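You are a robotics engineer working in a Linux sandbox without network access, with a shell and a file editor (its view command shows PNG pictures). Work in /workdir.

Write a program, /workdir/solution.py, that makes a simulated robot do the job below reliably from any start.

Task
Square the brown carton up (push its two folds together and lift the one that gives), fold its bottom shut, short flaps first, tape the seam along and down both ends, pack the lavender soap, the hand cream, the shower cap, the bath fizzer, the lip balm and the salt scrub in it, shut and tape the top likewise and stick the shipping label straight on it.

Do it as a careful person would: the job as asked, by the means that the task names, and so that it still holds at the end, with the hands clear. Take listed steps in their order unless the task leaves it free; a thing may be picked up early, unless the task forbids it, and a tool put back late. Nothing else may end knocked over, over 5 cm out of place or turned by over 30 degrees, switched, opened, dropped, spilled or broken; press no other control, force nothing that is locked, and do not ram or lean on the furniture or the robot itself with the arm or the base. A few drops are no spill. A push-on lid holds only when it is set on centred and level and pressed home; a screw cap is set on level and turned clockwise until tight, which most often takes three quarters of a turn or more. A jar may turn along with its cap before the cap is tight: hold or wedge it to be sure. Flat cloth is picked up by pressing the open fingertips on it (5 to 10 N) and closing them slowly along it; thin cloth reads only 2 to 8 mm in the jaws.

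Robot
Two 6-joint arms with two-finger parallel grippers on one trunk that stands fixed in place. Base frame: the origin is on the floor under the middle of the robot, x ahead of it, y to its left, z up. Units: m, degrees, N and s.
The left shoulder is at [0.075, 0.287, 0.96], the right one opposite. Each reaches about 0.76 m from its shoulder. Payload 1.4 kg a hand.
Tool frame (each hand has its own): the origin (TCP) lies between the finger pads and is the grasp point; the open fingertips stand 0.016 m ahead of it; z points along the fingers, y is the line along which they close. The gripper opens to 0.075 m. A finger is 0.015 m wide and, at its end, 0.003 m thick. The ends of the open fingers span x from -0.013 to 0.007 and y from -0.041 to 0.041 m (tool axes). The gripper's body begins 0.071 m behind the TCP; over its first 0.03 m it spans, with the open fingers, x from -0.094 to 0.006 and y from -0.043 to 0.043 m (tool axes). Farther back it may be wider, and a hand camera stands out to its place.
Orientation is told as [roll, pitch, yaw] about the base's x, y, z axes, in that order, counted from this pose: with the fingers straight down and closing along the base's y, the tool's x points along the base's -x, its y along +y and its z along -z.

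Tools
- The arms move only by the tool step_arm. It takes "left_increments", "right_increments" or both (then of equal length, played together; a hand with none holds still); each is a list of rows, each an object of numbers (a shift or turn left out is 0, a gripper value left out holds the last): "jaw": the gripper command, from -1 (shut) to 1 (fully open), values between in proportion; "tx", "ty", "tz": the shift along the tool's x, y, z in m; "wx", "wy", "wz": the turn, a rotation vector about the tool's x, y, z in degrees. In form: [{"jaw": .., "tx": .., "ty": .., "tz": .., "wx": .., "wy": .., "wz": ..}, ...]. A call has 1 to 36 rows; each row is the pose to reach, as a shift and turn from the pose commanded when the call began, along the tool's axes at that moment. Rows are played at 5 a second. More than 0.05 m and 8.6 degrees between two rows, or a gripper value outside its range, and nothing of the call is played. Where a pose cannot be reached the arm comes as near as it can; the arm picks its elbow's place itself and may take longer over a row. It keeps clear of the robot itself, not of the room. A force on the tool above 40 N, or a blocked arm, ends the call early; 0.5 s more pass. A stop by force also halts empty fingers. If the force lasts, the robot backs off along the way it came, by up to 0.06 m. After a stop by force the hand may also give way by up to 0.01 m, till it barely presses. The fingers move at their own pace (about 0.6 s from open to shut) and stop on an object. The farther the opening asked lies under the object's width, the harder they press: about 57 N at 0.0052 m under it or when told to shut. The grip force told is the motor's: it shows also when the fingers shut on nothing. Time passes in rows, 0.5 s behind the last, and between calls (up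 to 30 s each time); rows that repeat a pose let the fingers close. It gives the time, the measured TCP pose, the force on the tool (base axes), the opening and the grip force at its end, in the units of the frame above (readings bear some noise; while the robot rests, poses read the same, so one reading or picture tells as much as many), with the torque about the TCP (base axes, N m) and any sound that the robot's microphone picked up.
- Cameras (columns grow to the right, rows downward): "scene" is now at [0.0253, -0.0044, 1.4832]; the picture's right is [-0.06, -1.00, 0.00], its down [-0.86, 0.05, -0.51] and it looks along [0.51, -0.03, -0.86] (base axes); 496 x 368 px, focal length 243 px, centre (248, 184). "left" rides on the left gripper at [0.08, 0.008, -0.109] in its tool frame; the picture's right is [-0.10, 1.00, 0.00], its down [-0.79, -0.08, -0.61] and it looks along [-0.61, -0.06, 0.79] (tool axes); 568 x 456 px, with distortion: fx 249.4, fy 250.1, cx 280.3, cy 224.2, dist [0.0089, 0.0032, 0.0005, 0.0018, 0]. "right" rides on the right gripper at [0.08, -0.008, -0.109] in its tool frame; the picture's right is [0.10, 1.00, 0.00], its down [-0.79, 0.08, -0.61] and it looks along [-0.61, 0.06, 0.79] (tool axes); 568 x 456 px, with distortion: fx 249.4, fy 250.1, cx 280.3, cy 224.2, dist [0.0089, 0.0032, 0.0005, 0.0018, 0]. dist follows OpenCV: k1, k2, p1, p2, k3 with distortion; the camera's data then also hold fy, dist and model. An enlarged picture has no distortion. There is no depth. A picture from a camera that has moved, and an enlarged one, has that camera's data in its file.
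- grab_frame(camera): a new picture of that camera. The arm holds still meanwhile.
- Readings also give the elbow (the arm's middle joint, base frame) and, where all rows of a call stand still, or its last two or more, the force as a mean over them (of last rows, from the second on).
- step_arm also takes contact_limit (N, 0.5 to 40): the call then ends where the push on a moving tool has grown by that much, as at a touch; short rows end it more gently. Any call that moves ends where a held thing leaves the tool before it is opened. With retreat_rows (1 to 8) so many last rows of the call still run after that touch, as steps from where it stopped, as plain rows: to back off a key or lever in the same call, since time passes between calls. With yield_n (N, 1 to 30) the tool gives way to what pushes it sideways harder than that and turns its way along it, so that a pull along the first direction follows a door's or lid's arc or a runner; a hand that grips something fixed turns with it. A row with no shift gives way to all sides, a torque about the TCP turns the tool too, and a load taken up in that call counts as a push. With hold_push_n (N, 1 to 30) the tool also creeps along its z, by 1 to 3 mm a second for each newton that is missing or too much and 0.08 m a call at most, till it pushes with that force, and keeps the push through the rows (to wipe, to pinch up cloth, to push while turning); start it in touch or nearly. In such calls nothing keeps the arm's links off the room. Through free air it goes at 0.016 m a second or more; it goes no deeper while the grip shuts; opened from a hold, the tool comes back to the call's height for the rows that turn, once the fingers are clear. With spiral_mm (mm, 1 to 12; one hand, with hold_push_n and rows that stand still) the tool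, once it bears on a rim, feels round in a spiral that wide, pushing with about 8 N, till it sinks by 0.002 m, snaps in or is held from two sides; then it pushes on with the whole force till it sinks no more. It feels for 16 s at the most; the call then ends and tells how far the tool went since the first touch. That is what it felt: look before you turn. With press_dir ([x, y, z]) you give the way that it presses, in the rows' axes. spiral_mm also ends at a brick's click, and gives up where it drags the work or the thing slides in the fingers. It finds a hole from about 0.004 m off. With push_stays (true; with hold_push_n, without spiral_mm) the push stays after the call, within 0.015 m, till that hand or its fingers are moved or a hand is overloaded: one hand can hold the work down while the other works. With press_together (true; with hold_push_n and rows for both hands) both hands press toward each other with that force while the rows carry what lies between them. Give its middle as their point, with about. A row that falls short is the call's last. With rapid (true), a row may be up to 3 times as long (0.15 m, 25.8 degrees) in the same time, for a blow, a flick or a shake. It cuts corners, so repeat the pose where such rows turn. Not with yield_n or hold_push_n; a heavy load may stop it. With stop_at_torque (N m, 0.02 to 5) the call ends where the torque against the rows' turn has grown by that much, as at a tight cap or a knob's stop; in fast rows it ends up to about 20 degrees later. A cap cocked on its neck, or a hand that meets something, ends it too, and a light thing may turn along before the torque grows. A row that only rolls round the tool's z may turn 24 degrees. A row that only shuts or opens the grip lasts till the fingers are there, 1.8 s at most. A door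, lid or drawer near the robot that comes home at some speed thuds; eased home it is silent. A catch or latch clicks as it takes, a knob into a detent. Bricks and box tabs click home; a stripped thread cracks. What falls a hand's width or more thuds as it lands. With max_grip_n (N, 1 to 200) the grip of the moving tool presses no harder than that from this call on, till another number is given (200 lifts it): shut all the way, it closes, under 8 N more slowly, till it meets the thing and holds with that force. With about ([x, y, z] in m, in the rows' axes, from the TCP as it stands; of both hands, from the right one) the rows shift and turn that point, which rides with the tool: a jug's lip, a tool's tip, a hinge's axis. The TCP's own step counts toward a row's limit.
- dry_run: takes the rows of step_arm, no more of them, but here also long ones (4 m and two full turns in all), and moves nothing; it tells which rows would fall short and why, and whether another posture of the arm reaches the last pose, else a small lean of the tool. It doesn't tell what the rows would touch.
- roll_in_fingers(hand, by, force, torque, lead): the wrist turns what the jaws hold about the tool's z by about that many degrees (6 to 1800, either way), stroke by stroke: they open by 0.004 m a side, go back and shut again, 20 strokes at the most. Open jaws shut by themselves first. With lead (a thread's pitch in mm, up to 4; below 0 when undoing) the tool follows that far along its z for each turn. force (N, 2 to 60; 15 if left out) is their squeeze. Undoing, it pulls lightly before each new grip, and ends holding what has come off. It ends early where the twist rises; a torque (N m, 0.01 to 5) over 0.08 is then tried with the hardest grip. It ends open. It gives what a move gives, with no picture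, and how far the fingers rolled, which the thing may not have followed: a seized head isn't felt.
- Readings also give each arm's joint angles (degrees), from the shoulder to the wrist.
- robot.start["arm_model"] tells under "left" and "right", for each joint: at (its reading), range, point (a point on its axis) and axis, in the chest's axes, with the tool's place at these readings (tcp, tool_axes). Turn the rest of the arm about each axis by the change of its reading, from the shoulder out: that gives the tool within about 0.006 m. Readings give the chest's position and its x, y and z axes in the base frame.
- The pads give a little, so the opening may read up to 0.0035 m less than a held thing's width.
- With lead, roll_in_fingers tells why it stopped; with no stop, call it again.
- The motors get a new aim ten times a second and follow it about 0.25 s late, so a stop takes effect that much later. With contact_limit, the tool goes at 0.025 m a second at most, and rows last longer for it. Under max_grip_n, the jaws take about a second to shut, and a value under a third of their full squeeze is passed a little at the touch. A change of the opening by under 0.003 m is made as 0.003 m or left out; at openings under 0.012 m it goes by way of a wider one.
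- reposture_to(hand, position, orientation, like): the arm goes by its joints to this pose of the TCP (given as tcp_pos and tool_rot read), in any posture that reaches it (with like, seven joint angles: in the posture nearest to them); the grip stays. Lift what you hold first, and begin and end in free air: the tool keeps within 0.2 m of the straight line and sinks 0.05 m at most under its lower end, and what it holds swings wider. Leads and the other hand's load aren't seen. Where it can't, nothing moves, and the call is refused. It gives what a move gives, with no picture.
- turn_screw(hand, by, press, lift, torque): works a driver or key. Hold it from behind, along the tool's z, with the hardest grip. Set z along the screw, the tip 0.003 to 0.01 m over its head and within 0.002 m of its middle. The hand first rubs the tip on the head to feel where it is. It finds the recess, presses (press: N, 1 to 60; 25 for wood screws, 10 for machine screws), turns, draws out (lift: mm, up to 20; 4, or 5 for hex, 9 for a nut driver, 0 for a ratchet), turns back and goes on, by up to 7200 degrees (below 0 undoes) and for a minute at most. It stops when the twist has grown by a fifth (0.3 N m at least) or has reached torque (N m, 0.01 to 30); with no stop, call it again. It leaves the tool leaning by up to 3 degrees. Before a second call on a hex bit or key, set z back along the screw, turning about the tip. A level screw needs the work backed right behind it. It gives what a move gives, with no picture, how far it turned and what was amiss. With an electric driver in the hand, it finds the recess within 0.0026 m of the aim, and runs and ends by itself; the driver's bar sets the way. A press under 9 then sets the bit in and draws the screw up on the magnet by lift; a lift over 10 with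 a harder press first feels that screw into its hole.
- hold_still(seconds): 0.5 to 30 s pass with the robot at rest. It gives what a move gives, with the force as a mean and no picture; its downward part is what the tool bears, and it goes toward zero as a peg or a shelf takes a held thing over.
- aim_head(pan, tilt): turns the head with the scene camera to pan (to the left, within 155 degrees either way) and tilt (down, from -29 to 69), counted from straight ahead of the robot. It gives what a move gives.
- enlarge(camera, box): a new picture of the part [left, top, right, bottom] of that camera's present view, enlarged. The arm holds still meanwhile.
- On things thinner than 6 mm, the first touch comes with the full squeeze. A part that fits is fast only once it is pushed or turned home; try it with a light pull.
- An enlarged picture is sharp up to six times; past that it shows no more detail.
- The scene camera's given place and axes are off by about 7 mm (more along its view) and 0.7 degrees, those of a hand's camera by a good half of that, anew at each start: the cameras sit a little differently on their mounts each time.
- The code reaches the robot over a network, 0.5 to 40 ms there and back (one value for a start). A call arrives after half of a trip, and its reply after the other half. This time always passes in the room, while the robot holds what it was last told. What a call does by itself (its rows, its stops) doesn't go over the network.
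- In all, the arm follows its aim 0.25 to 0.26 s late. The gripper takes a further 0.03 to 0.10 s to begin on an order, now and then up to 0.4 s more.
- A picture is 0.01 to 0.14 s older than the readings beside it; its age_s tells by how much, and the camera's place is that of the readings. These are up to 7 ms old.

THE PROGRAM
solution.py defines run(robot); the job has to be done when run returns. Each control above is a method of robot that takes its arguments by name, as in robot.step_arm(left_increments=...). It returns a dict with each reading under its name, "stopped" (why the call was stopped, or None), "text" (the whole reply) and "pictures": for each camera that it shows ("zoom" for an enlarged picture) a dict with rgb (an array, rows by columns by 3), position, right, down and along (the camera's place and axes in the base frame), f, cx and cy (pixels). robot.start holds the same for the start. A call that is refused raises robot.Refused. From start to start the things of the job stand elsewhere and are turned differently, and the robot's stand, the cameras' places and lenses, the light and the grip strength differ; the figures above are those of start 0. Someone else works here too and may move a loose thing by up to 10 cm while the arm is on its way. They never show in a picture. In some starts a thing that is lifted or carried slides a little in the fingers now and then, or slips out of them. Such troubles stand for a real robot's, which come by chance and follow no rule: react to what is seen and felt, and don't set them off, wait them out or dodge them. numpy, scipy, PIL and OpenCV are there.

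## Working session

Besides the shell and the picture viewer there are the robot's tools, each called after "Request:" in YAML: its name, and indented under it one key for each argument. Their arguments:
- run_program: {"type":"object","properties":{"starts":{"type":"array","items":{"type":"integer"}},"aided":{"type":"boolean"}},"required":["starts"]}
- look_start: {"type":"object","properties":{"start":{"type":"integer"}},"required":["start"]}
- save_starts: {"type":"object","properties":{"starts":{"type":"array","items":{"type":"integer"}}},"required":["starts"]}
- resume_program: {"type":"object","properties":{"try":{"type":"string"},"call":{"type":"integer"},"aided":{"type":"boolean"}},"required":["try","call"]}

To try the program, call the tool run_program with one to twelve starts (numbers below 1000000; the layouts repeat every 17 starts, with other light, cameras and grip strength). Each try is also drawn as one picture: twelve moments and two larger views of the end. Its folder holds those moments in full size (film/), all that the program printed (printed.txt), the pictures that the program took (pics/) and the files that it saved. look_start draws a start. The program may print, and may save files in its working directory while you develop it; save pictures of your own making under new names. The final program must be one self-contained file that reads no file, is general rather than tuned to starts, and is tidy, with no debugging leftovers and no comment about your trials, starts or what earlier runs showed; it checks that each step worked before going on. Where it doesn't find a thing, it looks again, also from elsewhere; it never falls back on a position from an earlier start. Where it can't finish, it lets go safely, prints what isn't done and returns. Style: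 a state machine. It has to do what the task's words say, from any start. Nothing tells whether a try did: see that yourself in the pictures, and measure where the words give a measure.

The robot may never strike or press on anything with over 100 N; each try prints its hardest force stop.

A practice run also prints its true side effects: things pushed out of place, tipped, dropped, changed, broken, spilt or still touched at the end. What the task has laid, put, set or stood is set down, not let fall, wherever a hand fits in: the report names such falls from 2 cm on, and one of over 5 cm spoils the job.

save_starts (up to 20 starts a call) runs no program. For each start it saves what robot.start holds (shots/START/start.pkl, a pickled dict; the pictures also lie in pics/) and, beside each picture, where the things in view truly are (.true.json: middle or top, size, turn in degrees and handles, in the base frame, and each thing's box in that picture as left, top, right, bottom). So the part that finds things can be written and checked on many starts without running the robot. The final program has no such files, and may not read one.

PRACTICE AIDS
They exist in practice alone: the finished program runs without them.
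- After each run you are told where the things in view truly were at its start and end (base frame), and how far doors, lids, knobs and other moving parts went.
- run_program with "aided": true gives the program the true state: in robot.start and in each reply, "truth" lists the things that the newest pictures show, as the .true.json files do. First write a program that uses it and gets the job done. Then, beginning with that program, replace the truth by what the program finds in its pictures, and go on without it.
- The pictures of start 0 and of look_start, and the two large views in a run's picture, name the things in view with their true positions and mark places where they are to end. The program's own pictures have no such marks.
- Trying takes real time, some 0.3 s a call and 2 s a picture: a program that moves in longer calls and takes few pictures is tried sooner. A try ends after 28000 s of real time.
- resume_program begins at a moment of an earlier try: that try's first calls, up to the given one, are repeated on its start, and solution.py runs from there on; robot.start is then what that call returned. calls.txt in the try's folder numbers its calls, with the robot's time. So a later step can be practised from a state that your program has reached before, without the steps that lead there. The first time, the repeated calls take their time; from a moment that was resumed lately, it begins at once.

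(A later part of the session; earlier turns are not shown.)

```bash
cd /workdir/src; cat a_geo.py b_plan.py c_arms.py
```

```text
import cv2
import numpy as np
from scipy import sparse
from scipy.sparse.csgraph import connected_components
from scipy.spatial.transform import Rotation

# ---------------------------------------------------------------- geometry

X, Y, Z = np.eye(3)
DOWN = np.diag([-1.0, 1, -1])
TABLE = 0.74


class Trouble(Exception):
    """A step did not work."""


def V(*a):
    return np.array(a, float)


def unit(v):
    return np.asarray(v, float) / np.linalg.norm(v)


def sin(deg):
    return np.sin(np.radians(deg))


def cos(deg):
    return np.cos(np.radians(deg))


def wrap(deg, period=360):
    return (deg + period / 2) % period - period / 2


def heading(v):
    return np.degrees(np.arctan2(v[1], v[0]))


def turn(axis, deg):
    return Rotation.from_rotvec(unit(axis) * np.radians(deg)).as_matrix()


def spin(k, deg):
    """Turns about axis k by an angle or an array of angles."""
    R = np.zeros(np.shape(deg) + (3, 3))
    i, j = (k + 1) % 3, (k + 2) % 3
    R[..., k, k] = 1
    R[..., i, i] = R[..., j, j] = cos(deg)
    R[..., j, i], R[..., i, j] = sin(deg), -sin(deg)
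    return R


def axes(z, x=None, y=None):
    z = unit(z)
    x = np.cross(y, z) if x is None else x
    x = unit(x - z * np.dot(x, z))
    return np.column_stack([x, np.cross(z, x), z])


def pose(p=(0, 0, 0), R=np.eye(3)):
    """A pose, or an array of them."""
    T = np.tile(np.eye(4), np.shape(p)[:-1] + (1, 1))
    T[..., :3, :3], T[..., :3, 3] = R, p
    return T


def flat(x, y, yaw, z=TABLE):
    """A level frame, or an array of them."""
    x, y, yaw, z = np.broadcast_arrays(x, y, yaw, z)
    return pose(np.stack([x, y, z], -1), spin(2, yaw))


def spot_of(T):
    return V(T[0, 3], T[1, 3], heading(T[:3, 0]))


def inv(T):
    return pose(-T[:3, :3].T @ T[:3, 3], T[:3, :3].T)


def at(T, p):
    return np.asarray(p, float) @ T[:3, :3].T + T[:3, 3]


def shifted(T, d):
    return pose(T[:3, 3] + d, T[:3, :3])


def about(T, point, axis, deg):
    R = turn(axis, deg)
    return pose(point + R @ (T[:3, 3] - point), R @ T[:3, :3])


def rotvec(R):
    return Rotation.from_matrix(R).as_rotvec()


def gap(A, B):
    """Distance and angle between two poses."""
    return V(np.linalg.norm(A[:3, 3] - B[:3, 3]), np.degrees(np.linalg.norm(rotvec(A[:3, :3].T @ B[:3, :3]))))


def blend(A, B, s):
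    R = Rotation.from_rotvec(rotvec(A[:3, :3].T @ B[:3, :3]) * s).as_matrix()
    return pose(A[:3, 3] + s * (B[:3, 3] - A[:3, 3]), A[:3, :3] @ R)


def leaning(lean, pitch=0):
    """The axes of a tool that points down, to the left by lean and ahead by pitch."""
    return spin(0, lean) @ spin(1, -pitch) @ DOWN


def block(T, lo, hi):
    """A box given by two corners in the frame T."""
    return inv(T @ pose((V(*lo) + V(*hi)) / 2)), np.abs(V(*hi) - V(*lo)) / 2


# -------------------------------------------------------------- kinematics

HANDS = ('left', 'right')
SIDE = {'left': 1.0, 'right': -1.0}
OTHER = {'left': 'right', 'right': 'left'}
FLANGE = np.array([[0.0, 0, 1], [0, 1, 0], [-1, 0, 0]])
TOOL = V(0.044, 0, 0.1663)
TIP = V(0, 0, 0.016)
LIMITS = np.array([[-148, 173], [-88, 118], [2, 175], [-88, 88], [2, 178], [-118, 118.0]])
SHOULDER = {h: V(0.06, 0.3 * s, 0.96) for h, s in SIDE.items()}
SHIFT = {h: np.zeros(3) for h in HANDS}            # how far each arm's foot truly lies from that
ZERO = {h: np.zeros(6) for h in HANDS}             # and each joint from its reading; both are measured at the start
SERVO = np.radians(V(350, 330, 330, 17, 17, 10))   # N m per degree between a joint and its command
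FLEX = V(0, 0.04, 0.04, 0.45, 0.85, 0.8)           # degrees per N m that the motors do not read


def rpy(angles):
    return Rotation.from_euler('xyz', angles, degrees=True).as_matrix() @ DOWN


def tip(p, R, side=0.0):
    """The tool pose that has its fingertips, or the one at tool y = side, at p."""
    return pose(np.asarray(p, float) - R @ (TIP + Y * side), R)


def tip_of(T, side=0.0):
    return at(T, TIP + Y * side)


def links(h, Q):
    """For postures Q: the places of the joints from the shoulder out, and the axes of the link behind each."""
    s = SIDE[h]
    R1 = spin(2, -s * Q[..., 0])
    R2 = R1 @ spin(1, Q[..., 1])
    R3 = R2 @ spin(1, Q[..., 2] - 90)
    R4 = R3 @ spin(1, Q[..., 3])
    R5 = R4 @ spin(2, s * (Q[..., 4] - 90)) @ spin(0, -s * Q[..., 5]) @ FLANGE
    shoulder = SHOULDER[h] + SHIFT[h] + R1 @ V(0.02, 0, 0)
    elbow = shoulder + R2 @ V(0, 0, 0.264)
    wrist = elbow + R3 @ V(0.245, 0, 0.06)
    return (shoulder, elbow, wrist, wrist + R4 @ V(0.074, 0, 0)), (R2, R3, R4, R5)


def fk(h, q):
    p, R = links(h, q)
    return pose(p[3] + R[3] @ TOOL, R[3])


def ik(h, T):
    """The postures for tool poses, and the room that each leaves to the nearest limit (about in degrees)."""
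    s, R = SIDE[h], T[..., :3, :3]
    w = T[..., :3, 3] - R @ TOOL - SHOULDER[h] - SHIFT[h]
    swing = np.degrees(np.arctan2(w[..., 1], w[..., 0]))
    M = spin(2, -swing) @ R @ FLANGE.T
    yaw = np.degrees(np.arcsin(np.clip(M[..., 1, 0], -1, 1)))
    pitch = np.degrees(np.arctan2(-M[..., 2, 0], M[..., 0, 0]))
    roll = np.degrees(np.arctan2(-M[..., 1, 2], M[..., 1, 1]))
    out, up = np.hypot(w[..., 0], w[..., 1]) - 0.02 - 0.074 * cos(pitch), w[..., 2] + 0.074 * sin(pitch)
    d, a, b = np.hypot(out, up), 0.264, np.hypot(0.245, 0.06)
    q2 = np.degrees(np.arctan2(out, up) - np.arccos(np.clip((a * a + d * d - b * b) / (2 * a * d), -1, 1)))
    q3 = 180 + np.degrees(np.arctan2(0.06, 0.245) - np.arccos(np.clip((a * a + b * b - d * d) / (2 * a * b), -1, 1)))
    Q = np.stack([-s * swing, q2, q3, wrap(pitch - q2 - q3 + 90), 90 + s * yaw, -s * roll], -1)
    stretch, axis = a + b - d, np.hypot(w[..., 0], w[..., 1]) - 0.06
    turning = np.minimum(Q - ZERO[h] - LIMITS[:, 0], LIMITS[:, 1] + ZERO[h] - Q).min(-1)
    return Q, np.minimum(turning, 333 * np.minimum(stretch, axis))


def jacobian(h, q, point):
    """The motion of a point on the tool, and the tool's turn, for a radian of each joint."""
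    s = SIDE[h]
    p, R = links(h, q)
    axis = np.array([-s * Z, R[0][:, 1], R[0][:, 1], R[0][:, 1], s * R[2][:, 2], -s * R[3][:, 2]])
    origin = np.array([SHOULDER[h] + SHIFT[h], *p, p[3]])
    return np.r_[np.cross(axis, point - origin).T, axis.T]


def weight(h, q):
    """The torques of the arm's own weight on its joints."""
    (shoulder, elbow, wrist, flange), R = links(h, q)
    parts = [(1.0, (shoulder + elbow) / 2, 2), (0.9, (elbow + wrist) / 2, 3), (0.4, wrist, 3), (0.4, flange, 4),
             (0.8, flange + R[3] @ (TOOL + V(-0.032, 0, -0.092)), 6)]
    return sum(-9.81 * mass * jacobian(h, q, p)[2] * (np.arange(6) < n) for mass, p, n in parts)


# ---------------------------------------------------------------- planning

FIXED = [block(pose(), (-0.08, -0.425, 0.85), (0.157, 0.425, 0.895)), block(pose(), (-0.075, -0.035, 0.89), (0, 0.035, 1.6)),
         block(pose(), (-0.08, -0.07, 1.4), (0.08, 0.07, 1.6)), block(pose(), (0.1, -1, 0.6), (1.2, 1, TABLE))]
POSTURES = np.array([turn(spin(2, way) @ X, lean) @ spin(2, roll) @ DOWN for lean in range(0, 71, 10)
                     for way in np.linspace(0, 360, max(1, int(36 * sin(lean))), endpoint=False) for roll in range(0, 360, 15)])


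def hand_balls(width, tips=True):
    """Balls (x, y, z, radius in the tool frame) that stand for a gripper, with or without its fingertips."""
    finger = ((0.0145, -0.008, 0.0015), (0.003, -0.014, 0.003), (-0.01, -0.022, 0.0045), (-0.03, -0.048, 0.0075),
              (-0.045, -0.074, 0.01), (-0.06, -0.1, 0.012))
    out = [(x, s * (width / 2 + r), z, r) for s in (-1, 1) for z, back, r in finger[0 if tips else 2:]
           for x in np.linspace(back + r, 0.006 - r, 2 + int(-back / 0.03))]
    out += [(x, y, -0.081, 0.011) for x in np.linspace(-0.084, -0.004, 4) for y in (-0.033, 0, 0.033)]
    out += [(-0.044, 0, z, 0.036) for z in (-0.115, -0.14)]
    return np.array(out + [(0.088, 0, -0.12, 0.02)] + [(x, 0, -0.13, 0.01) for x in (0.005, 0.03, 0.055)])


def balls(h, Q, hand):
    """Centres (postures x balls x 3) and radii of the balls that stand for an arm."""
    (shoulder, elbow, wrist, flange), R = links(h, np.atleast_2d(Q))
    root = elbow + R[1] @ V(0.05, 0, 0.06)
    arm = [shoulder + (elbow - shoulder) * k for k in (0.5, 0.75, 1)] + [root + (wrist - root) * k for k in np.linspace(0, 1, 6)]
    arm += [flange + R[2] @ (Z * z) for z in (0, 0.04, 0.07)]
    tool = flange[:, None] + (hand[:, :3] + TOOL) @ R[3].transpose(0, 2, 1)
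    return np.concatenate([np.stack(arm, 1), tool], 1), np.r_[0.05, 0.05, 0.06, [0.04] * 5, 0.047, [0.04] * 3, hand[:, 3]]


def swept(h, poses, hand):
    """The balls of an arm at all of the tool's poses."""
    P, r = balls(h, ik(h, np.array(poses))[0], hand)
    return np.concatenate(P), np.tile(r, len(P))


def clearance(P, r, blocks, other=None):
    """The least distance, up to 6 cm, of each posture's balls from the boxes and from the balls of the other arm."""
    best, lo, hi = np.full(len(P), 0.06), P.min(0), P.max(0)
    for Ti, half in blocks:
        near = np.all(np.abs(at(Ti, (lo + hi) / 2)) - (hi - lo) / 2 @ np.abs(Ti[:3, :3]).T - half < r[:, None] + 0.06, 1)
        if near.any():
            x, y, z = np.moveaxis(np.abs(at(Ti, P[:, near])) - half, -1, 0)
            outside = np.sqrt(np.maximum(x, 0) ** 2 + np.maximum(y, 0) ** 2 + np.maximum(z, 0) ** 2)
            best = np.minimum(best, (outside + np.minimum(np.maximum(x, np.maximum(y, z)), 0) - r[near]).min(1))
    if other is not None:
        O, radius = other
        d = np.sqrt(np.maximum((P * P).sum(-1)[..., None] + (O * O).sum(-1) - 2 * P @ O.T, 0))
        best = np.minimum(best, (d - r[:, None] - radius).min((1, 2)))
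    return best


def lack(value, wanted):
    return np.maximum(0, 1 - value / wanted) ** 2


def route(h, start, goal, hand, blocks, other, margin=0.025):
    """Postures from start to goal that keep the margin, or as much of it as the two ends allow."""
    scale, rng = V(1.5, 1.5, 1.2, 0.7, 0.6, 0.4), np.random.default_rng(0)

    def free(Q):
        same, room = ik(h, fk(h, np.atleast_2d(Q)))
        return np.where((room > -1) & (np.abs(same - Q).max(-1) < 1), clearance(*balls(h, Q, hand), blocks, other), -1)

    def clear(a, b):
        Q = a + (b - a) * np.linspace(0, 1, 2 + int(np.abs((b - a) * scale).max() / 3))[:, None]
        near_ends = [c + 0.0005 * np.linalg.norm((Q - q) * scale, axis=1) for c, q in zip(ends, (start, goal))]
        return np.all(free(Q) >= np.minimum(margin, np.minimum(*near_ends)))

    ends = np.minimum(free([start, goal]) - 0.002, margin)
    if clear(start, goal):
        return [start, goal]
    trees = [[start]], [[goal]]
    for k in range(2000):
        q = start + (goal - start) * rng.uniform(-0.1, 1.1) + rng.normal(size=6) * (6 + k * 0.04) / scale
        q = np.clip(q, LIMITS[:, 0] + 6, LIMITS[:, 1] - 6)
        if free(q)[0] < margin:
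            continue
        near = [min(tree, key=lambda way: np.linalg.norm((way[-1] - q) * scale) + 10 * len(way)) for tree in trees]
        linked = [clear(way[-1], q) for way in near]
        if all(linked):
            way, out, i = near[0] + [q] + near[1][::-1], [start], 0
            while i < len(way) - 1:
                i = next(j for j in range(len(way) - 1, i, -1) if j == i + 1 or clear(way[i], way[j]))
                out.append(way[i])
            return out
        for tree, way, ok in zip(trees, near, linked):
            if ok:
                tree.append(way + [q])
    raise Trouble(f'there is no free way for the {h} arm')


def trace(g, h, points, scenes, other=None, width=0.0, cost_of=None):
    """Tool poses that take the fingertips through the points with reach and clearance to spare, turning little on the way."""
    R, blocks, stages = POSTURES, FIXED + g.boxes(g.carton), []
    quat = Rotation.from_matrix(R).as_quat()
    for k, p in enumerate(points):
        T, hand = pose(p - R @ TIP, R), hand_balls(np.broadcast_to(width, len(points))[k], tips=False)
        Q, room = ik(h, T)
        ok = np.flatnonzero(room > min(2, room.max() - 3))
        cost = 2 * lack(room[ok], 20) + (0 if cost_of is None else cost_of(k, R[ok]))
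        clear = clearance(*balls(h, Q[ok], hand), blocks + scenes[k % len(scenes)])
        cost += 2 * lack(clear, 0.015)
        keep = np.argsort(cost)[:400]
        ok, cost, clear, back = ok[keep], cost[keep], clear[keep], None
        if other is not None:
            apart = clearance(*balls(h, Q[ok], hand), [], other)
            cost += 3 * lack(apart, 0.035)
            clear = np.minimum(clear, apart)  # dev
        if stages:
            move = np.degrees(2 * np.arccos(np.minimum(1, np.abs(quat[ok] @ quat[stages[-1][0]].T))))
            total = stages[-1][1] + move / 60 + 0.3 * (move / 20) ** 2
            back, cost = total.argmin(1), cost + total.min(1)
        stages.append((ok, cost, back, T[ok], room[ok], clear))
    i, out = stages[-1][1].argmin(), []
    notes = []  # dev
    for _, _, back, T, room, clear in stages[::-1]:
        out.append(T[i])
        notes.append(f'{room[i]:.0f}/{clear[i] * 1000:.0f}')  # dev
        i = i if back is None else back[i]
    log('   trace', h, round(stages[-1][1].min(), 1), *notes[::-1])  # dev
    return out[::-1]


def merits(g, h, options, scenes=((),), width=0.0, other=None, cost=0.0, hand=None, but=None):
    """For paths (options x steps x poses): how much reach and clearance they have to spare, less their cost; from 1 on it is ample.

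    The thing that is worked on, the carton unless it is given as but, counts only by the boxes in scenes, for each step."""
    Q, room = ik(h, np.asarray(options))
    room, hand = room.min(1), hand_balls(width, tips=False) if hand is None else hand
    ok = np.argsort(np.broadcast_to(cost, len(room)) - np.minimum(room, 20) / 15)[:400]
    clear, apart, blocks = np.full(len(room), -1.0), np.full(len(room), 0.06), FIXED + g.boxes(but or g.carton)
    steps = [balls(h, Q[ok, k], hand) for k in range(Q.shape[1])]
    clear[ok] = np.min([clearance(*b, blocks + list(scenes[k % len(scenes)])) for k, b in enumerate(steps)], 0)
    apart[ok] = np.min([clearance(*b, [], other) for b in steps], 0)
    spare = np.array([room / 15, clear / 0.01, apart / 0.03])
    g.spared = room, clear, apart  # dev
    return np.minimum(spare.min(0), 1) + 0.1 * np.minimum(spare, 2).sum(0) - 0.3 - cost


def choose(g, h, options, *args, **more):
    i = int(merits(g, h, options, *args, **more).argmax())
    log('   choose', sys._getframe(1).f_code.co_name, h, i, 'room %.0f clear %.0f apart %.0f' % tuple(v[i] * k for v, k in zip(g.spared, (1, 1000, 1000))))  # dev
    return i


def crowding(g, thing, F, body, tools, margin=0.03, overhang=0):
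    """For level frames F of a thing: how much its body's points lack clearance and table, and its tool poses reach and clearance.

    Each of the tools is a hand, the poses of which it needs any one, and the hand's balls."""
    blocks, P = g.boxes(thing), body @ F[:, :3, :3].transpose(0, 2, 1) + F[:, None, :3, 3]
    cost = 3 * lack(clearance(P, np.zeros(len(body)), blocks), margin) + 3 * lack(g.inside_table(P).min(1) + overhang, 0.02)
    for h, options, hand in tools:
        Q, room = ik(h, (F[:, None] @ np.array(options)).reshape(-1, 4, 4))
        cost += (lack(room, 20) + lack(clearance(*balls(h, Q, hand), FIXED[:3] + blocks), 0.02)).reshape(len(F), -1).min(1)
    return cost


def cheapest(cost, near, spread):
    """The row of numbers with the least cost, and that cost; rows are drawn ever closer round the best so far."""
    rng, best = np.random.default_rng(0), V(*near)
    for share in (1, 0.6, 0.35, 0.2, 0.1):
        rows = np.r_[[best], best + share * V(*spread) * rng.normal(size=(100, len(best)))]
        costs = cost(rows)
        best = rows[costs.argmin()]
    return best, costs.min()


# -------------------------------------------------------------------- arms

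class Load:
    """What a hand holds, in its tool frame: balls that stand for it, its mass and middle, and the point that does the work."""

    def __init__(self, balls=np.zeros((0, 4)), mass=0.0, middle=TIP, point=TIP):
        self.balls, self.mass, self.middle, self.point, self.thing, self.home = balls, mass, middle, point, None, None


EMPTY = Load()


class Arms:
    """The two arms, addressed by where the tools truly are.

    The joints are soft, so each command is the aim plus a bias that is learnt from the readings
    as the arm goes, plus the lead that it takes to push with a wanted force."""

    def __init__(self, robot):
        self.robot, self.last = robot, robot.start
        self.bias = {h: np.zeros(6) for h in HANDS}
        self.push = {h: np.zeros(3) for h in HANDS}
        self.drag = {h: np.zeros(3) for h in HANDS}
        self.load = dict.fromkeys(HANDS, EMPTY)
        self.sent = {h: self.read(h) for h in HANDS}
        self.aim = {h: self.tcp(h) for h in HANDS}

    def boxes(self, *but):
        """What there is to keep clear of."""
        return []

    def correct(self, h, shift, zero):
        self.sent[h] = shifted(self.sent[h], shift)
        SHIFT[h] += shift
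        ZERO[h] += zero
        self.relax(h)

    def call(self, name, **args):
        reply = getattr(self.robot, name)(**args)
        if 'left_tcp_pos' in reply:
            self.last = reply
        return reply

    def read(self, h):
        return pose(self.last[h + '_tcp_pos'] + SHIFT[h], rpy(self.last[h + '_tool_rot']))

    def width(self, h):
        return self.last[h + '_width']

    def strain(self, h):
        """The torques with which the motors press toward their command."""
        return SERVO * (ik(h, self.sent[h])[0] - ik(h, self.read(h))[0])

    def joints(self, h):
        q = ik(h, self.read(h))[0]
        return q + ZERO[h] + FLEX * (weight(h, q) - self.strain(h))

    def tcp(self, h):
        return fk(h, self.joints(h))

    def force(self, h):
        """The force with which the tool pushes on its work."""
        return -np.array(self.last[h + '_force']) - 9.81 * self.load[h].mass * Z

    def body(self, h):
        P, r = balls(h, self.joints(h), np.r_[hand_balls(self.width(h)), self.load[h].balls])
        return P[0], r

    def command(self, h, T):
        q, load = ik(h, T)[0], self.load[h]
        torque = jacobian(h, q, at(T, load.point))[:3].T @ (self.push[h] + self.drag[h]) + 9.81 * load.mass * jacobian(h, q, at(T, load.middle))[2]
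        lead = torque * (1 / SERVO + FLEX)
        return fk(h, q - ZERO[h] - FLEX * weight(h, q) + self.bias[h] + lead)

    def move(self, paths, v=0.2, w=40, rest=0, width=None, **options):
        """Takes each hand through its list of poses, together; tells whether a touch ended it early."""
        paths = {h: P if isinstance(P, list) else [P] for h, P in paths.items()}
        rows = {h: [(self.sent[h], self.aim[h])] for h in paths}
        for k in range(max(map(len, paths.values()))):
            goal = {h: P[min(k, len(P) - 1)] for h, P in paths.items()}
            ends = {h: (rows[h][-1], (self.command(h, T), T)) for h, T in goal.items()}
            n = max(1, int(np.ceil(max(max(gap(a[0], b[0]) * 5 / (v, w)) for a, b in ends.values()) - 0.01)))
            for h, (a, b) in ends.items():
                rows[h] += [(blend(a[0], b[0], i / n), blend(a[1], b[1], i / n)) for i in range(1, n + 1)]
        rows = {h: R[1:] + R[-1:] * rest for h, R in rows.items()}
        return any(self.send({h: R[k:k + 36] for h, R in rows.items()}, width or {}, options)
                   for k in range(0, max(map(len, rows.values())), 36))

    def send(self, rows, width, options):
        args, before = {}, {h: (self.sent[h], self.aim[h]) for h in rows}
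        for h, R in rows.items():
            steps = [inv(self.sent[h]) @ T for T, _ in R]
            values = [map(float, (*D[:3, 3], *np.degrees(rotvec(D[:3, :3])))) for D in steps]
            jaw = {'jaw': float(np.clip(width[h] / 0.0375 - 1, -1, 1))} if h in width else {}
            args[h + '_increments'] = [dict(zip(('tx', 'ty', 'tz', 'wx', 'wy', 'wz'), row), **jaw) for row in values]
        reply = self.call('step_arm', **args, **options)
        stopped = reply['stopped'] or ''
        for h, R in rows.items():
            self.sent[h], self.aim[h] = R[-1]
            if "row's line" in stopped:
                line = [(blend(a[0], b[0], s), blend(a[1], b[1], s)) for a, b in zip([before[h]] + R, R) for s in np.linspace(0, 1, 11)]
                self.sent[h], self.aim[h] = min(line, key=lambda p: np.hypot(*(gap(p[0], self.read(h)) * (1, 0.002))))
            elif stopped or (h + ' hand out of reach' in reply['text'] and any(gap(self.sent[h], self.read(h)) > (0.005, 2))):
                self.sent[h] = self.read(h)
                self.relax(h)
        if stopped and "row's line" not in stopped:
            raise Trouble(stopped)
        if 'would meet' in reply['text']:
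            raise Trouble('an arm is in the way of the other')
        return bool(stopped)

    def error(self, h):
        return at(self.aim[h], self.load[h].point) - at(self.tcp(h), self.load[h].point)

    def learn(self, h, most, gain=0.7):
        """Adds to the bias what the tool is off its aim, or off its force along a wanted push; most (N) bounds it."""
        T, wanted = self.tcp(h), np.linalg.norm(self.push[h])
        J = jacobian(h, self.joints(h), at(T, self.load[h].point))
        error = np.r_[self.error(h), rotvec(self.aim[h][:3, :3] @ T[:3, :3].T)]
        n = self.push[h] / max(wanted, 1e-9)
        error[:3] -= n * (n @ error[:3])
        step = np.degrees(np.linalg.lstsq(J, error, rcond=0.01)[0]) + J[:3].T @ n * (wanted - n @ self.force(h)) / SERVO
        bound = (V(2, 2, 2, 0.3, 0.3, 0.2) + most * V(0.45, 0.45, 0.4, 0.24, 0.17, 0.08)) / SERVO + (wanted > 0) * V(2, 2, 2, 0, 0, 0)
        self.bias[h] = np.clip(self.bias[h] + gain * step, -bound, bound)

    def follow(self, paths, hold=(), most=12, v=0.08, w=30, **options):
        """Like move, but pose by pose, learning the bias on the way; the hands in hold keep their place."""
        paths = {h: P if isinstance(P, list) else [P] for h, P in paths.items()}
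        for k in range(max(map(len, paths.values()))):
            goal = {h: self.aim[h] for h in hold} | {h: P[min(k, len(P) - 1)] for h, P in paths.items()}
            self.move(goal, v, w, **options)
            for h in goal:
                self.learn(h, most)

    def settle(self, *hands, near=0.0012, most=6):
        for _ in range(4):
            if all(np.linalg.norm(self.error(h)) < near for h in hands):
                return
            for h in hands:
                self.learn(h, most)
            self.move({h: self.aim[h] for h in hands})

    def forget(self, h):
        self.bias[h], self.push[h], self.drag[h] = np.zeros(6), np.zeros(3), np.zeros(3)

    def relax(self, *hands):
        """Stops pushing: the tools are to stay where they are."""
        for h in hands:
            self.aim[h] = self.tcp(h)
            self.forget(h)

    def grip(self, h, width, rows=4, **options):
        self.move({h: self.aim[h]}, rest=rows - 1, width={h: width}, **options)

    def touch(self, h, way, force=3):
        return self.move({h: shifted(self.aim[h], way)}, v=0.02, contact_limit=force)

    def travel(self, h, goal, blocks=(), width=None):
        """Takes a hand through free air to a pose, round the boxes and the other arm."""
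        q, room = ik(h, goal)
        if room < 0:
            raise Trouble(f'a pose is out of reach of the {h} arm')
        hand = np.r_[hand_balls(max(self.width(h), width or 0)), self.load[h].balls]
        way = route(h, ik(h, self.aim[h])[0], q, hand, FIXED + self.boxes() + list(blocks), self.body(OTHER[h]))
        self.swing({h: way}, width=None if width is None else {h: width})

    def swing(self, ways, **options):
        """Takes arms by their joints through lists of postures, together."""
        paths, shares = {h: [] for h in ways}, np.linspace(0, 1, 11)
        for k in range(1, min(map(len, ways.values()))):
            fine = [[fk(h, Q[k - 1] + (Q[k] - Q[k - 1]) * s) for s in shares] for h, Q in ways.items()]
            n = max(1, int(np.ceil(10 * max(max(gap(A, B) * 5 / (0.21, 38)) for F in fine for A, B in zip(F, F[1:])))))
            for h, Q in ways.items():
                paths[h] += [fk(h, Q[k - 1] + (Q[k] - Q[k - 1]) * i / n) for i in range(1, n + 1)]
        for h in ways:
            self.forget(h)
        self.move(paths, v=0.245, w=42.5, **options)


PARK = {h: pose([0.1, 0.62 * s, 1.0], rpy([0, 0, 60 * s])) for h, s in SIDE.items()}
ASIDE = {h: pose([0.3, 0.33 * s, 1.0], DOWN) for h, s in SIDE.items()}
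```

```bash
cd /workdir/src; cat d_carton.py h_bench.py i_square.py
```

```text
# ------------------------------------------------------- the carton's shape

HALF = V(0.11, 0.075)      # half the inner length and width
FLAP, CARD = 0.075, 0.0035
WALL = 0.101               # height of the long walls; the short ones end CREASE lower at the shut end
CREASE = 0.005
FLOOR, RIM = 0.0075, 0.1028     # inside the upright carton; its long creases
FAR, LEFT, NEAR, RIGHT = range(4)


def flap_frame(S, rim, which, deg):
    """A flap of the standing carton S: origin in the middle of its crease, z up the flap, x out of its outer face."""
    return S @ flat(0, 0, 90 * which, 0) @ pose([HALF[which % 2], 0, rim - CREASE * (1 - which % 2)], spin(1, -deg))


def carton_blocks(S, rim, angles, solid=False):
    out = [block(S, (-0.115, -0.08, 0), (0.115, 0.08, rim))] if solid else []
    for k, deg in enumerate(angles):
        w = HALF[1 - k % 2]
        if deg is not None:
            out.append(block(flap_frame(S, rim, k, deg), (0, -w, 0), (0.004, w, FLAP)))
        if not solid:
            out.append(block(flap_frame(S, rim, k, 0), (0, -w, -rim), (0.004, w, 0)))
    return out


# --------------------------------------------------- the things on the table

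class Thing:
    """Something on the table: its shape, and its measures x as last seen or as expected.

    Until it has been found, x is the middle of the range (x, y, heading) in which it is sought."""
    spread, sure = (), 0.7

    def __init__(self, name, shape, x, reach):
        self.name, self.shape, self.x, self.range = name, shape, V(*x), (V(*x), reach)

    @property
    def frame(self):
        return self.shape.frames(self.x[None])[0, 0]

    def blocks(self):
        return self.shape.blocks(self.x)

    def guesses(self):
        return [(self.shape, self.x)]

    def search(self, views, reach, others, tries):
        return self.shape.search(views, self.x, V(*reach) * (1, 1, self.range[1][2] > 0), self.spread, others, tries)


class Gun(Thing):
    def blocks(self):
        return super().blocks() + [block(self.frame, (-0.165, -0.012, -GUN_HALF), (0.012, 0.045, GUN_HALF))]


class Carton(Thing):
    sure = 0.6

    def __init__(self):
        super().__init__('carton', CARTON[LYING], (0.4, 0.15, 0, 2, *[0] * 8), (0.18, 0.22, 38))
        self.before = []

    way = property(lambda self: CARTON.index(self.shape))
    frame = property(lambda self: flat(*self.x[:3]))
    angle = property(lambda self: self.x[3])
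    flaps = property(lambda self: self.x[4:8])
    rim = property(lambda self: RIM if self.way == UPRIGHT else WALL + FLAP)

    @property
    def spread(self):
        if self.way == LYING:
            return (1, *[1] * 8) if self.angle < 8 else (6, *[3] * 8)
        return {STANDING: (4, *[7] * 4, *[2] * 4), SIDEWAYS: (0, *[0] * 4, *[3] * 4), UPRIGHT: (0, *[7] * 4, *[0] * 4)}[self.way]

    def expect(self, way=None, frame=None, angle=None, flaps=None):
        """Notes what a step should have made of the carton; what it was till then stays a guess."""
        self.before, self.x = self.guesses(), self.x.copy()
        if way is not None:
            if way == UPRIGHT and self.way != UPRIGHT:
                self.x[3:] = SHUT_BELOW
            self.shape = CARTON[way]
        if frame is not None:
            self.x[:3] = spot_of(frame)
        if angle is not None:
            self.x[3] = angle
        for which, deg in (flaps or {}).items():
            self.x[4 + which] = deg

    def guesses(self):
        return [(self.shape, self.x)] + self.before

    def search(self, views, reach, others, tries):
        """The walls first; then each upper flap is tried at all angles."""
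        x = super().search(views, reach, others, tries)
        if self.way in (STANDING, UPRIGHT):
            for k in (4 + RIGHT, 4 + LEFT, 4 + NEAR, 4 + FAR):
                rows = np.tile(x, (36, 1))
                rows[1:, k] = np.arange(-9, 96, 3)
                x = max(rows, key=lambda y: self.shape.rate(views, y, others)[0] - min(abs(y[k] - self.x[k]) / 8, 4))
            x = self.shape.refine(views, x, np.r_[0.002, 0.002, 1, V(*self.spread) / 4], others, 0.002)
        return x

    def squared(self, wall):
        """Its frame once it has been pushed square while one long wall is held."""
        return self.frame @ pose(HALF[1] * (1 if wall == LEFT else -1) * V(cos(self.angle), sin(self.angle) - 1, 0))


class Good(Thing):
    """One of the things to pack. It fits a grip in so many ways. Its slot is x, y, z in the carton, where it is
    held ahead of its middle by a tool with a pitch."""

    def __init__(self, name, paint, size, ways, slot, ahead, pitch):
        self.size, self.ways, self.slot, self.ahead, self.pitch = V(*size), ways, V(*slot), ahead, pitch
        self.corners = np.array([[x, y, z] for x in (-1, 1) for y in (-1, 1) for z in (-1, 1)]) * self.size / 2
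        shape = Shape([Solid(-self.size / 2, self.size / 2, ways > 4, 0.004)], size[0] / 2 + 0.005, paint, z=TRAY_FLOOR + size[2] / 2)
        super().__init__(name, shape, (0.4, -0.3, 0), (0.22, 0.22, 180 / ways * (ways <= 4)))


# The camera has room in the carton only while the fingers are in its far half; at the near end it stays outside, over the flap.
GOODS = [('lavender soap', (270, 0.17), (0.075, 0.048, 0.028), 2, (-0.004, -0.028, 0), 0.022, 10),
         ('hand cream', (345, 0.15), (0.1, 0.032, 0.03), 2, (0.025, 0.034, 0), 0.008, 18),
         ('shower cap', (220, 0.22), (0.06, 0.045, 0.026), 2, (0.072, -0.028, 0), -0.012, 38),
         ('bath fizzer', (18, 0.6), (0.042, 0.042, 0.036), 4, (-0.075, -0.03, 0), 0, -5),
         ('lip balm', (118, 0.12), (0.04, 0.04, 0.02), 24, (0.008, -0.026, 0.028), 0, 5),
         ('salt scrub', (177, 0.2), (0.048, 0.048, 0.036), 24, (-0.068, 0.028, 0), 0, -5)]


class Bench(Arms):
    """The arms and eyes with what these have found. The list of things leaves out what is held or packed."""

    def __init__(self, robot):
        super().__init__(robot)
        self.eyes, self.things, self.edge = Eyes(self), [], None
        self.carton, self.goods = Carton(), [Good(*good) for good in GOODS]
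        self.gun = Gun('tape gun', GUN, (0.55, 0.45, 0), (0.2, 0.25, 35))
        self.feeder = Thing('label feeder', FEEDER, (0.57, 0.3, 0), (0.2, 0.25, 35))
        self.tray = Thing('tray', TRAY, (0.43, -0.3, 0), (0.18, 0.18, 90))
        self.leaflet = Thing('leaflet', LEAFLET, (0.76, 0.05, 0), (0.18, 0.2, 20))

    def boxes(self, *but):
        return [b for thing in self.things if thing not in but for b in thing.blocks()]

    def inside_table(self, P):
        """How far points lie within the part of the table that is known to be there."""
        return np.minimum(P[..., 0] - self.edge[0], self.edge[1] - P[..., 1])

    def survey(self):
        """Finds all that has not been found yet."""
        for thing in (self.gun, self.feeder, self.carton, self.tray, self.leaflet, *sorted(self.goods, key=lambda good: -good.size.prod())):
            if thing not in self.things:
                if thing in self.goods:
                    thing.range[0][:2] = self.tray.x[:2]
                self.find(thing)
        view, across = self.eyes.head(V(0.3, 0, TABLE), 1), np.linspace(-0.3, 0.4, 60)
        nearest = min(thing.shape.points(thing.x[None])[0][0, :, 0].min() for thing in self.things)
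        xs = np.arange(0.15, nearest + 0.01, 0.002)
        lines = np.stack(np.broadcast_arrays(xs[:, None], across, TABLE), -1)
        seen = view.match(lines, Y, 0.005).mean(1) > 0.5
        self.edge = V(xs[seen].max() if seen.any() else nearest, at(self.gun.frame, ROLL)[1] + 0.075)
        log('   edge', self.edge, nearest)  # dev

    def close_up(self, thing, margin=0.035):
        return self.eyes.head(thing.shape.middle(thing.x), thing.shape.size + margin)

    def fit(self, thing, views, reach, tries=1):
        """Sets a thing's measures by the best of its guesses; gives their agreement with the views, or None if too little shows."""
        others = [(t.shape, t.x) for t in self.things if t not in (thing, self.tray, self.leaflet)]
        kept, fits = thing.guesses()[0], []
        for thing.shape, thing.x in thing.guesses():
            x = thing.search(views, reach, others, tries)
            fits.append((*thing.shape.rate(views, x, others), thing.shape, x))
        _, mean, count, *best = max(fits, key=lambda fit: fit[0])
        self.report(thing, fits, views)  # dev
        if count < 0.06 * thing.shape.count + 12:
            thing.shape, thing.x = kept
            return None
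        thing.shape, thing.x = best if mean > 0.6 * thing.sure else kept
        return mean

    def look(self, thing, hand=None):
        """Measures a thing anew, with the head or a hand's camera: near where it should be, and if need be farther off."""
        views = [self.eyes.hand(hand) if hand else self.close_up(thing)]
        guess, mean = (thing.shape, thing.x), self.fit(thing, views, (0.013, 0.013, 6))
        if mean is None or mean < thing.sure:
            near, (thing.shape, thing.x) = (thing.shape, thing.x), guess
            views.append(self.close_up(thing, 0.12))
            far = self.fit(thing, views, (0.11, 0.11, max(25, thing.range[1][2] * (thing in self.goods))), 4)
            if far is None or far < 0.6 * thing.sure:
                raise Trouble(f'the {thing.name} is not seen where it should be')
            if mean and near[0].rate(views, near[1])[0] > thing.shape.rate(views, thing.x)[0]:
                thing.shape, thing.x = near
        thing.before = []

    def confirm(self, thing, hand=None, slack=0.008):
        """Looks whether a thing is still where the arm has gone for it; gives the little that it is off."""
        before = thing.frame
        self.look(thing, hand)
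        if np.any(gap(before, thing.frame) > (slack, 700 * slack)):
            raise Trouble(f'the {thing.name} has moved')
        return thing.frame @ inv(before)

    def find(self, thing):
        """Seeks a thing all over its range, first with the head, then with a hand's camera from elsewhere."""
        (x, reach), views = thing.range, []
        middle, h = V(*x[:2], TABLE), 'left' if x[1] > 0 else 'right'
        for k in range(3):
            views.append(self.eyes.head(middle, reach[0] + thing.shape.size) if k == 0 else self.look_from(h, middle, 60 * k - 90))
            thing.x = np.r_[x[:3], thing.x[3:]]
            self.fit(thing, views[::-1], reach, 8)
            if (self.fit(thing, views[1:] + [self.close_up(thing)], (0.025, 0.025, 8), 3) or 0) > thing.sure - 0.1 - 0.05 * k:
                self.things += [thing] * (thing not in self.things)
                return
        raise Trouble(f'the {thing.name} is not to be found')

    def look_from(self, h, point, bearing):
        """A picture of a point from a hand's camera that looks along a bearing."""
        mount = self.eyes.mount[h]
        sight = POSTURES @ mount[:3, 2]
        options = [[pose(point - R @ at(mount, 0.4 * Z), R)] for R in POSTURES]
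        best = choose(self, h, options, [ON_TABLE + self.carton.blocks()], 0.075, cost=1 - sight @ unit([cos(bearing), sin(bearing), -1.5]))
        self.travel(h, options[best][0], ON_TABLE)
        view = self.eyes.hand(h)
        self.travel(h, PARK[h], ON_TABLE)
        return view

    def take(self, h, thing, load, home):
        """Notes that a hand holds a thing, and from which pose of the tool."""
        self.things.remove(thing)
        self.load[h], load.thing, load.home = load, thing, home

    def put_back(self, h):
        """Sets down what a hand holds."""
        T, thing = self.load[h].home, self.load[h].thing
        self.travel(h, shifted(T, 0.04 * Z))
        self.follow({h: [shifted(T, 0.02 * Z), shifted(T, 0.008 * Z)]}, v=0.05)
        self.load[h], self.bias[h] = EMPTY, np.zeros(6)
        self.move({h: T}, v=0.03, rest=1)
        self.things.append(thing)
        self.grip(h, self.width(h) + 0.025, max_grip_n=200)
        self.move({h: shifted(T, 0.07 * Z)}, v=0.08)

    def let_go(self, h):
        """Frees a hand from the carton, or from what has slipped from it."""
        load = self.load[h]
        if load is not EMPTY and (not load.thing or self.width(h) < 0.008):
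            if self.width(h) > 0.0015:
                self.touch(h, -0.12 * Z, 7)
            self.things += [load.thing] * bool(load.thing)
            self.load[h] = EMPTY
        self.relax(h)
        if self.load[h] is EMPTY and self.last[h + '_finger_force'] > 3 and self.width(h) > 0.0015:
            self.grip(h, self.width(h) + 0.015, max_grip_n=200)
        self.back_off(h)

    def back_off(self, h):
        """Draws a hand back and up, the way that is most open."""
        T, hand = self.aim[h], np.r_[hand_balls(self.width(h)), self.load[h].balls]
        ways = [unit(up * Z - T[:3, 2] + 0.7 * side) for up in (0, 0.7, 2, 6) for side in (0 * X, -X, X, -Y, Y)]
        options = [[shifted(T, d * way) for d in (0.02, 0.06)] for way in ways]
        self.move({h: options[choose(self, h, options, [self.carton.blocks()], other=self.body(OTHER[h]), hand=hand)]}, v=0.06)

    def clear_away(self, h):
        if self.load[h].thing:
            self.put_back(h)
        self.travel(h, PARK[h])

    def review(self):
        for thing in list(self.things):
            try:
                self.look(thing)
            except Trouble:
                self.find(thing)

    def stand_back(self, *hands):
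        for h in hands:
            self.travel(h, ASIDE[h])


# ---------------------------------------------------- squaring the carton up

# The angle between the walls, the push on the folds, and how much of the sideways shift has been made.
SQUARING = ((2, 26, 0), (5, 26, 0), (9, 23, 0), (15, 17, 0), (25, 12, 0), (40, 8.5, 0), (55, 6, 0), (70, 5, 0), (85, 4.5, 0),
            (88, 4.5, 0.33), (92, 4.5, 0.67), (100, 3.5, 1))
FORK = 0.045


def corner(angle):
    """The fold that gives, in the frame of the lying carton."""
    return V(0, -HALF[0] - 2 * HALF[1] * cos(angle), CARD + 2 * HALF[1] * sin(angle))


def outline(angle):
    """Points round the ends and the middle of the lying carton."""
    ring = np.array([HALF[0] * Y, -HALF[0] * Y, corner(angle), corner(angle) + 2 * HALF[0] * Y])
    ring = np.concatenate([np.linspace(a, b, 7, endpoint=False) for a, b in zip(ring, np.roll(ring, 1, 0))])
    return np.concatenate([ring + X * x for x in (-WALL / 2 - FLAP, 0, WALL / 2 + FLAP)])


def on_fold(h, angle, lean=0, pitch=0):
    """A shut tool on its fold: the left one low at the fold that stays, the right one just under the one that rises."""
    if h == 'left':
        up = np.interp(angle, (55, 70, 85, 92), (0, 0.002, 0.012, 0.015))
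        return tip([0, HALF[0] + 0.4 * up, 0.0015 + up], leaning(np.interp(angle, (70, 100), (-35, -44)), pitch))
    under = spin(0, -12) @ V(0, np.interp(angle, (0, 60), (0.002, 0.006)), np.interp(angle, (10, 50), (0.005, 0.012)))
    return tip(corner(angle) - under, leaning(5 + lean * np.interp(angle, (40, 90), (0, 1)), pitch))


def fork(angle, pitch=0):
    """The right tool astride the raised fold, with a finger on the top wall and one on the side wall."""
    steep = max(angle, 68)
    along = FORK * cos(22) - CARD / sin(steep) + (FORK * sin(22) - CARD) * cos(steep) / sin(steep)
    return tip(corner(angle) + V(0, along, CARD), leaning(22, pitch), FORK / 2)


def flap_edge(shape, x, flap):
    """A frame in the middle of a flap's free edge, with x into the flap and z out of its outer face."""
    return shape.frames(x[None])[0, 4 + flap] @ pose(FLAP * Z, np.column_stack([-Z, Y, X]))


def on_flap(h, spot, side, flip, depth=0.022, slope=0):
    """A tool round a flap's edge, in the edge's frame: at a spot along it, turned inward by side, and sloping down."""
    return pose([0, -SIDE[h] * spot, 0.008 * slope / 42], spin(1, slope)) @ tip(depth * X, spin(2, -SIDE[h] * side) @ axes(X, x=flip * Y))


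def squaring_cost(g, rows):
    """For rows of x, y, heading of the flat carton and of its later shift to the right: how much room the squaring lacks."""
    F, shut = flat(*rows.T[:3]), hand_balls(0)
    later = F @ flat(0, -np.maximum(rows[:, 3], 0), 0, 0)
    pushes = [('left', [shifted(on_fold('left', 2, 0, pitch), 0.018 * Y) for pitch in (0, 10)], shut),
              ('right', [shifted(on_fold('right', 2), -0.018 * Y)], shut), ('right', [on_fold('right', 70, 25, 10)], shut)]
    grips = [('right', [fork(135, 10)], hand_balls(FORK)),
             ('right', [pose(corner(78) + V(-WALL / 2 - FLAP, HALF[0], 0)) @ on_flap('right', -0.02, side, -1, -0.02, 48) for side in (10, 30)], hand_balls(0.056))]
    rising = np.concatenate([outline(angle) for angle in (2, 45, 90)])
    return (crowding(g, g.carton, F, rising, pushes, 0.025) + crowding(g, g.carton, later, np.r_[outline(110), outline(135)], grips, 0.025)
            + (rows[:, 3] / 0.25) ** 2)


def best_shift(g):
    """The shift that suits the flat carton where it lies, and the cost."""
    rows = np.array([[*g.carton.x[:3], shift] for shift in np.linspace(0, 0.15, 11)])
    costs = squaring_cost(g, rows)
    return rows[costs.argmin(), 3], costs.min()


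def squaring_place(g):
    here = np.r_[g.carton.x[:3], 0.05]
    return cheapest(lambda rows: squaring_cost(g, rows) + (((rows - here) / (0.25, 0.25, 70, 9)) ** 2).sum(1), here, (0.04, 0.04, 12, 0.04))


def slide_flat(g, goal):
    """Both hands press on the flat carton and slide it."""
    way, paths = [blend(g.carton.frame, goal, s) for s in np.linspace(0, 1, 5)], {}
    keys = [(y, about_z, lean) for y in (0, 0.05) for about_z in (-20, 0, 20, 40, 60) for lean in (10, 20, 30, 40)]
    for h, spot in zip(HANDS, (V(0, 0.08, 0.008), V(0, -0.15, 0.012))):
        options = [[F @ tip(spot - y * Y, spin(2, SIDE[h] * about_z) @ leaning(-SIDE[h] * lean, 8)) for F in way] for y, about_z, lean in keys]
        options = [[shifted(P[0], 0.035 * Z)] + P for P in options]
        above, *paths[h] = options[choose(g, h, options, cost=V(*[y + abs(about_z) / 400 + abs(25 - lean) / 150 for y, about_z, lean in keys]))]
        g.travel(h, above, width=0)
    g.confirm(g.carton, slack=0.015)
    g.follow({h: [shifted(P[0], up * Z) for up in (0.015, 0.005)] for h, P in paths.items()}, v=0.05)
    g.push = dict.fromkeys(HANDS, -9 * Z)
    g.follow({h: [P[0]] * 2 for h, P in paths.items()}, v=0.03)
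    g.show('pressed', F=way[0])  # dev
    g.drag = {h: 3 * unit(P[-1][:3, 3] - P[0][:3, 3] + 1e-6) for h, P in paths.items()}
    g.carton.expect(frame=goal)
    g.follow({h: P[1:] for h, P in paths.items()}, v=0.06, w=15, most=4)
    g.show('slid', F=goal)  # dev
    g.relax(*HANDS)
    g.move({h: shifted(g.aim[h], 0.04 * Z) for h in HANDS}, v=0.06)


def push_folds(g, shift):
    """The hands push the two folds together while the right one lifts its fold, till the walls are past square."""
    C, paths, out = g.carton.frame, {}, {}
    keys = [(lean, pitch) for lean in (0, 12, 25, 35) for pitch in (0, 5, 10)]
    for h in HANDS:
        options = [[C @ shifted(on_fold(h, angle, *key), -share * shift * Y) for angle, _, share in SQUARING] for key in keys]
        paths[h], out[h] = options[choose(g, h, options, cost=V(*[lean / 150 + pitch / 80 for lean, pitch in keys]))], SIDE[h] * C[:3, 1]
        g.travel(h, shifted(paths[h][0], 0.018 * out[h] + 0.04 * Z), width=0)
    moved = g.confirm(g.carton)
    paths = {h: [moved @ T for T in P] for h, P in paths.items()}
    g.follow({h: [shifted(P[0], 0.018 * out[h] + up * Z) for up in (0.02, 0.008)] for h, P in paths.items()}, v=0.06)
    for h in HANDS:
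        g.touch(h, -0.025 * Z, 4)
        table = tip_of(g.tcp(h))[2] - TABLE
        g.show('table', [h], F=C)  # dev
        if abs(table) > 0.009:
            raise Trouble('the table is not felt beside the fold')
        paths[h] = [shifted(T, table * Z) for T in paths[h]]
    g.move({h: shifted(P[0], 0.016 * out[h] + 0.006 * Z) for h, P in paths.items()}, v=0.05)
    g.follow({h: [shifted(P[0], off * out[h]) for off in (0.015, 0.011, 0.007)] for h, P in paths.items()}, v=0.05, most=4)
    g.move({h: shifted(P[0], -0.002 * out[h]) for h, P in paths.items()}, v=0.03, rest=1)
    g.show('in', F=C)  # dev
    for k, (angle, force, _) in enumerate(SQUARING):
        g.push = {'left': -force * (out['left'] + 0.25 * Z), 'right': -force * out['right'] - angle / 30 * Z}
        g.move({h: P[k] for h, P in paths.items()}, v=0.06, rest=int(angle < 20))
        g.show(angle, F=C)  # dev
        if angle in (2, 15, 55, 100): g.snap(at(C, [0, -0.03, 0.06]), 2)  # dev
        stuck = angle == 40 and np.linalg.norm(tip_of(g.tcp('left')) - tip_of(g.tcp('right'))) > 0.366
        if stuck:
            g.move({'right': paths['right'][0]}, v=0.06)
            break
    else:
        g.carton.expect(frame=C @ pose(-shift * Y), angle=43)
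    g.push = {h: np.zeros(3) for h in HANDS}
    if not stuck:
        g.move({'right': [shifted(T, shift * out['right']) for T in paths['right'][8:4:-1]]}, v=0.08)
    g.move({h: shifted(g.aim[h], 0.02 * out[h] + 0.01 * Z) for h in HANDS}, v=0.06)
    g.move({h: shifted(g.aim[h], 0.02 * out[h] + 0.04 * Z) for h in HANDS}, v=0.1)


def overbend(g):
    """The right hand bends the half open carton as far as it goes, so that it springs back to nearly square."""
    C, start = g.carton.frame, g.carton.angle
    left, angles = C[:3, 1], (start, *np.linspace(start + 8, 104, 5), 112, 120, 128, 135)
    options = [[C @ fork(angle, pitch) for angle in (*angles, 90, 80, 72)] for pitch in (0, 6, 12, 20)]
    path = options[choose(g, 'right', options, width=FORK, cost=V(0, 0.05, 0.1, 0.4))]
    options = [[C @ tip([0, HALF[0] + y, z], leaning(-42, pitch)) for y, z in ((0.025, 0.03), (0.015, 0.008), (0.005, 0.008), (0.03, 0.03), (0.06, 0.09), (0.12, 0.14))]
               for pitch in (-10, 0, 10)]
    stop = options[choose(g, 'left', options, cost=V(0.1, 0, 0.1))]
    g.travel('left', stop[0], width=0)
    g.travel('right', shifted(path[0], 0.03 * Z - 0.015 * left), width=FORK)
    g.follow({'left': stop[1], 'right': shifted(path[0], 0.004 * Z - 0.012 * left)}, v=0.06)
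    g.move({'left': stop[2], 'right': path[0]}, v=0.05)
    for angle, T in zip(angles[1:], path[1:]):
        g.push['right'] = 3.5 * (angle < 105) * left - np.interp(angle, (70, 100), (1, 7)) * Z
        g.move({'right': T}, v=0.07, rest=int(angle in (104, 135)))
        if angle in (104, 135): g.show(angle, F=C); g.snap(at(C, [0, -0.03, 0.06]), 2)  # dev
        if angle == 104:
            g.move({'left': stop[3:]}, v=0.12)
    g.carton.expect(angle=77)
    g.push['right'] = -2 * Z
    g.move({'right': path[8:4:-1]}, v=0.06)
    g.push['right'] = np.zeros(3)
    g.move({'right': [shifted(T, 0.004 * k * Z) for k, T in enumerate(path[-3:])] + [shifted(path[-1], 0.05 * Z - 0.06 * left)]}, v=0.07)


def stand_up(g, h, way, S):
    """A hand pinches the near flap of the lying carton's top wall, and stands the carton on its far end, at S."""
    carton, blocks = g.carton, g.boxes(g.carton)
    start = flap_edge(carton.shape, carton.x, RIGHT if way == STANDING else 4 + NEAR)
    body = at(inv(start), carton.shape.points(carton.x[None])[0][0, ::9])
    goal = np.r_[spot_of(S), carton.x[3:] if way == STANDING else SHUT_BELOW]
    end = flap_edge(CARTON[way], goal, RIGHT if way == STANDING else FAR)

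    def lifted(E):
        P = at(E, body)
        ups = TABLE + np.arange(0.025, 0.11, 0.01) - P[:, 2].min()
        return shifted(E, Z * ups[np.argmax(np.minimum(clearance(P + ups[:, None, None] * Z, np.zeros(len(P)), blocks), 0.015))])

    ways = {slope: [lifted(blend(start @ pose(R=spin(1, slope)), end, s)) for s in np.linspace(0, 1, 7)] + [end] for slope in (26, 34, 42, 50, 57)}
    keys = [(spot, side, slope, flip) for spot in (-0.04, -0.02, 0, 0.02) for side in range(-10, 41, 10) for slope in ways for flip in (1, -1)]
    options = [[start @ on_flap(h, spot, side, flip, depth, slope) for depth in (-0.02, 0.022)] + [E @ on_flap(h, spot, side, flip) for E in ways[slope]]
               for spot, side, slope, flip in keys]
    cost = V(*[3 * abs(spot + 0.01) + abs(side - 10) / 150 + abs(slope - 38) / 60 for spot, side, slope, _ in keys])
    best = choose(g, h, options, width=0.066, other=g.body(OTHER[h]), cost=cost)
    path, slope = options[best], keys[best][2]
    log('   stand', keys[best])  # dev
    g.travel(h, path[0], width=0.056 + 0.015 * (slope > 42))
    g.confirm(carton)
    g.follow({h: path[:2]})
    for width, ahead, up in ((0.04, 0.001, 0.006), (0.025, 0.004, 0.017), (0, 0.008, 0.033)):
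        g.move({h: shifted(path[1], slope / 42 * (ahead * start[:3, 0] + up * Z))}, v=0.03, rest=2, width={h: width})
    g.show('pinched', [h]); g.snap(start[:3, 3], 2)  # dev
    if not 0.0015 < g.width(h) < 0.007:
        raise Trouble('the flap is not between the fingers')
    g.load[h] = Load(mass=0.09)
    carton.expect(way, S)
    g.move({h: path[2:-1]}, v=0.11, w=35)
    g.follow({h: [shifted(path[-1], up * Z) for up in (0.024, 0.02)]}, v=0.05)
    g.move({h: shifted(path[-1], -0.006 * Z)}, v=0.025, contact_limit=7)
    g.show('stood', [h]); g.snap(end[:3, 3], 2)  # dev
    g.load[h] = EMPTY
    release(g, h)
```

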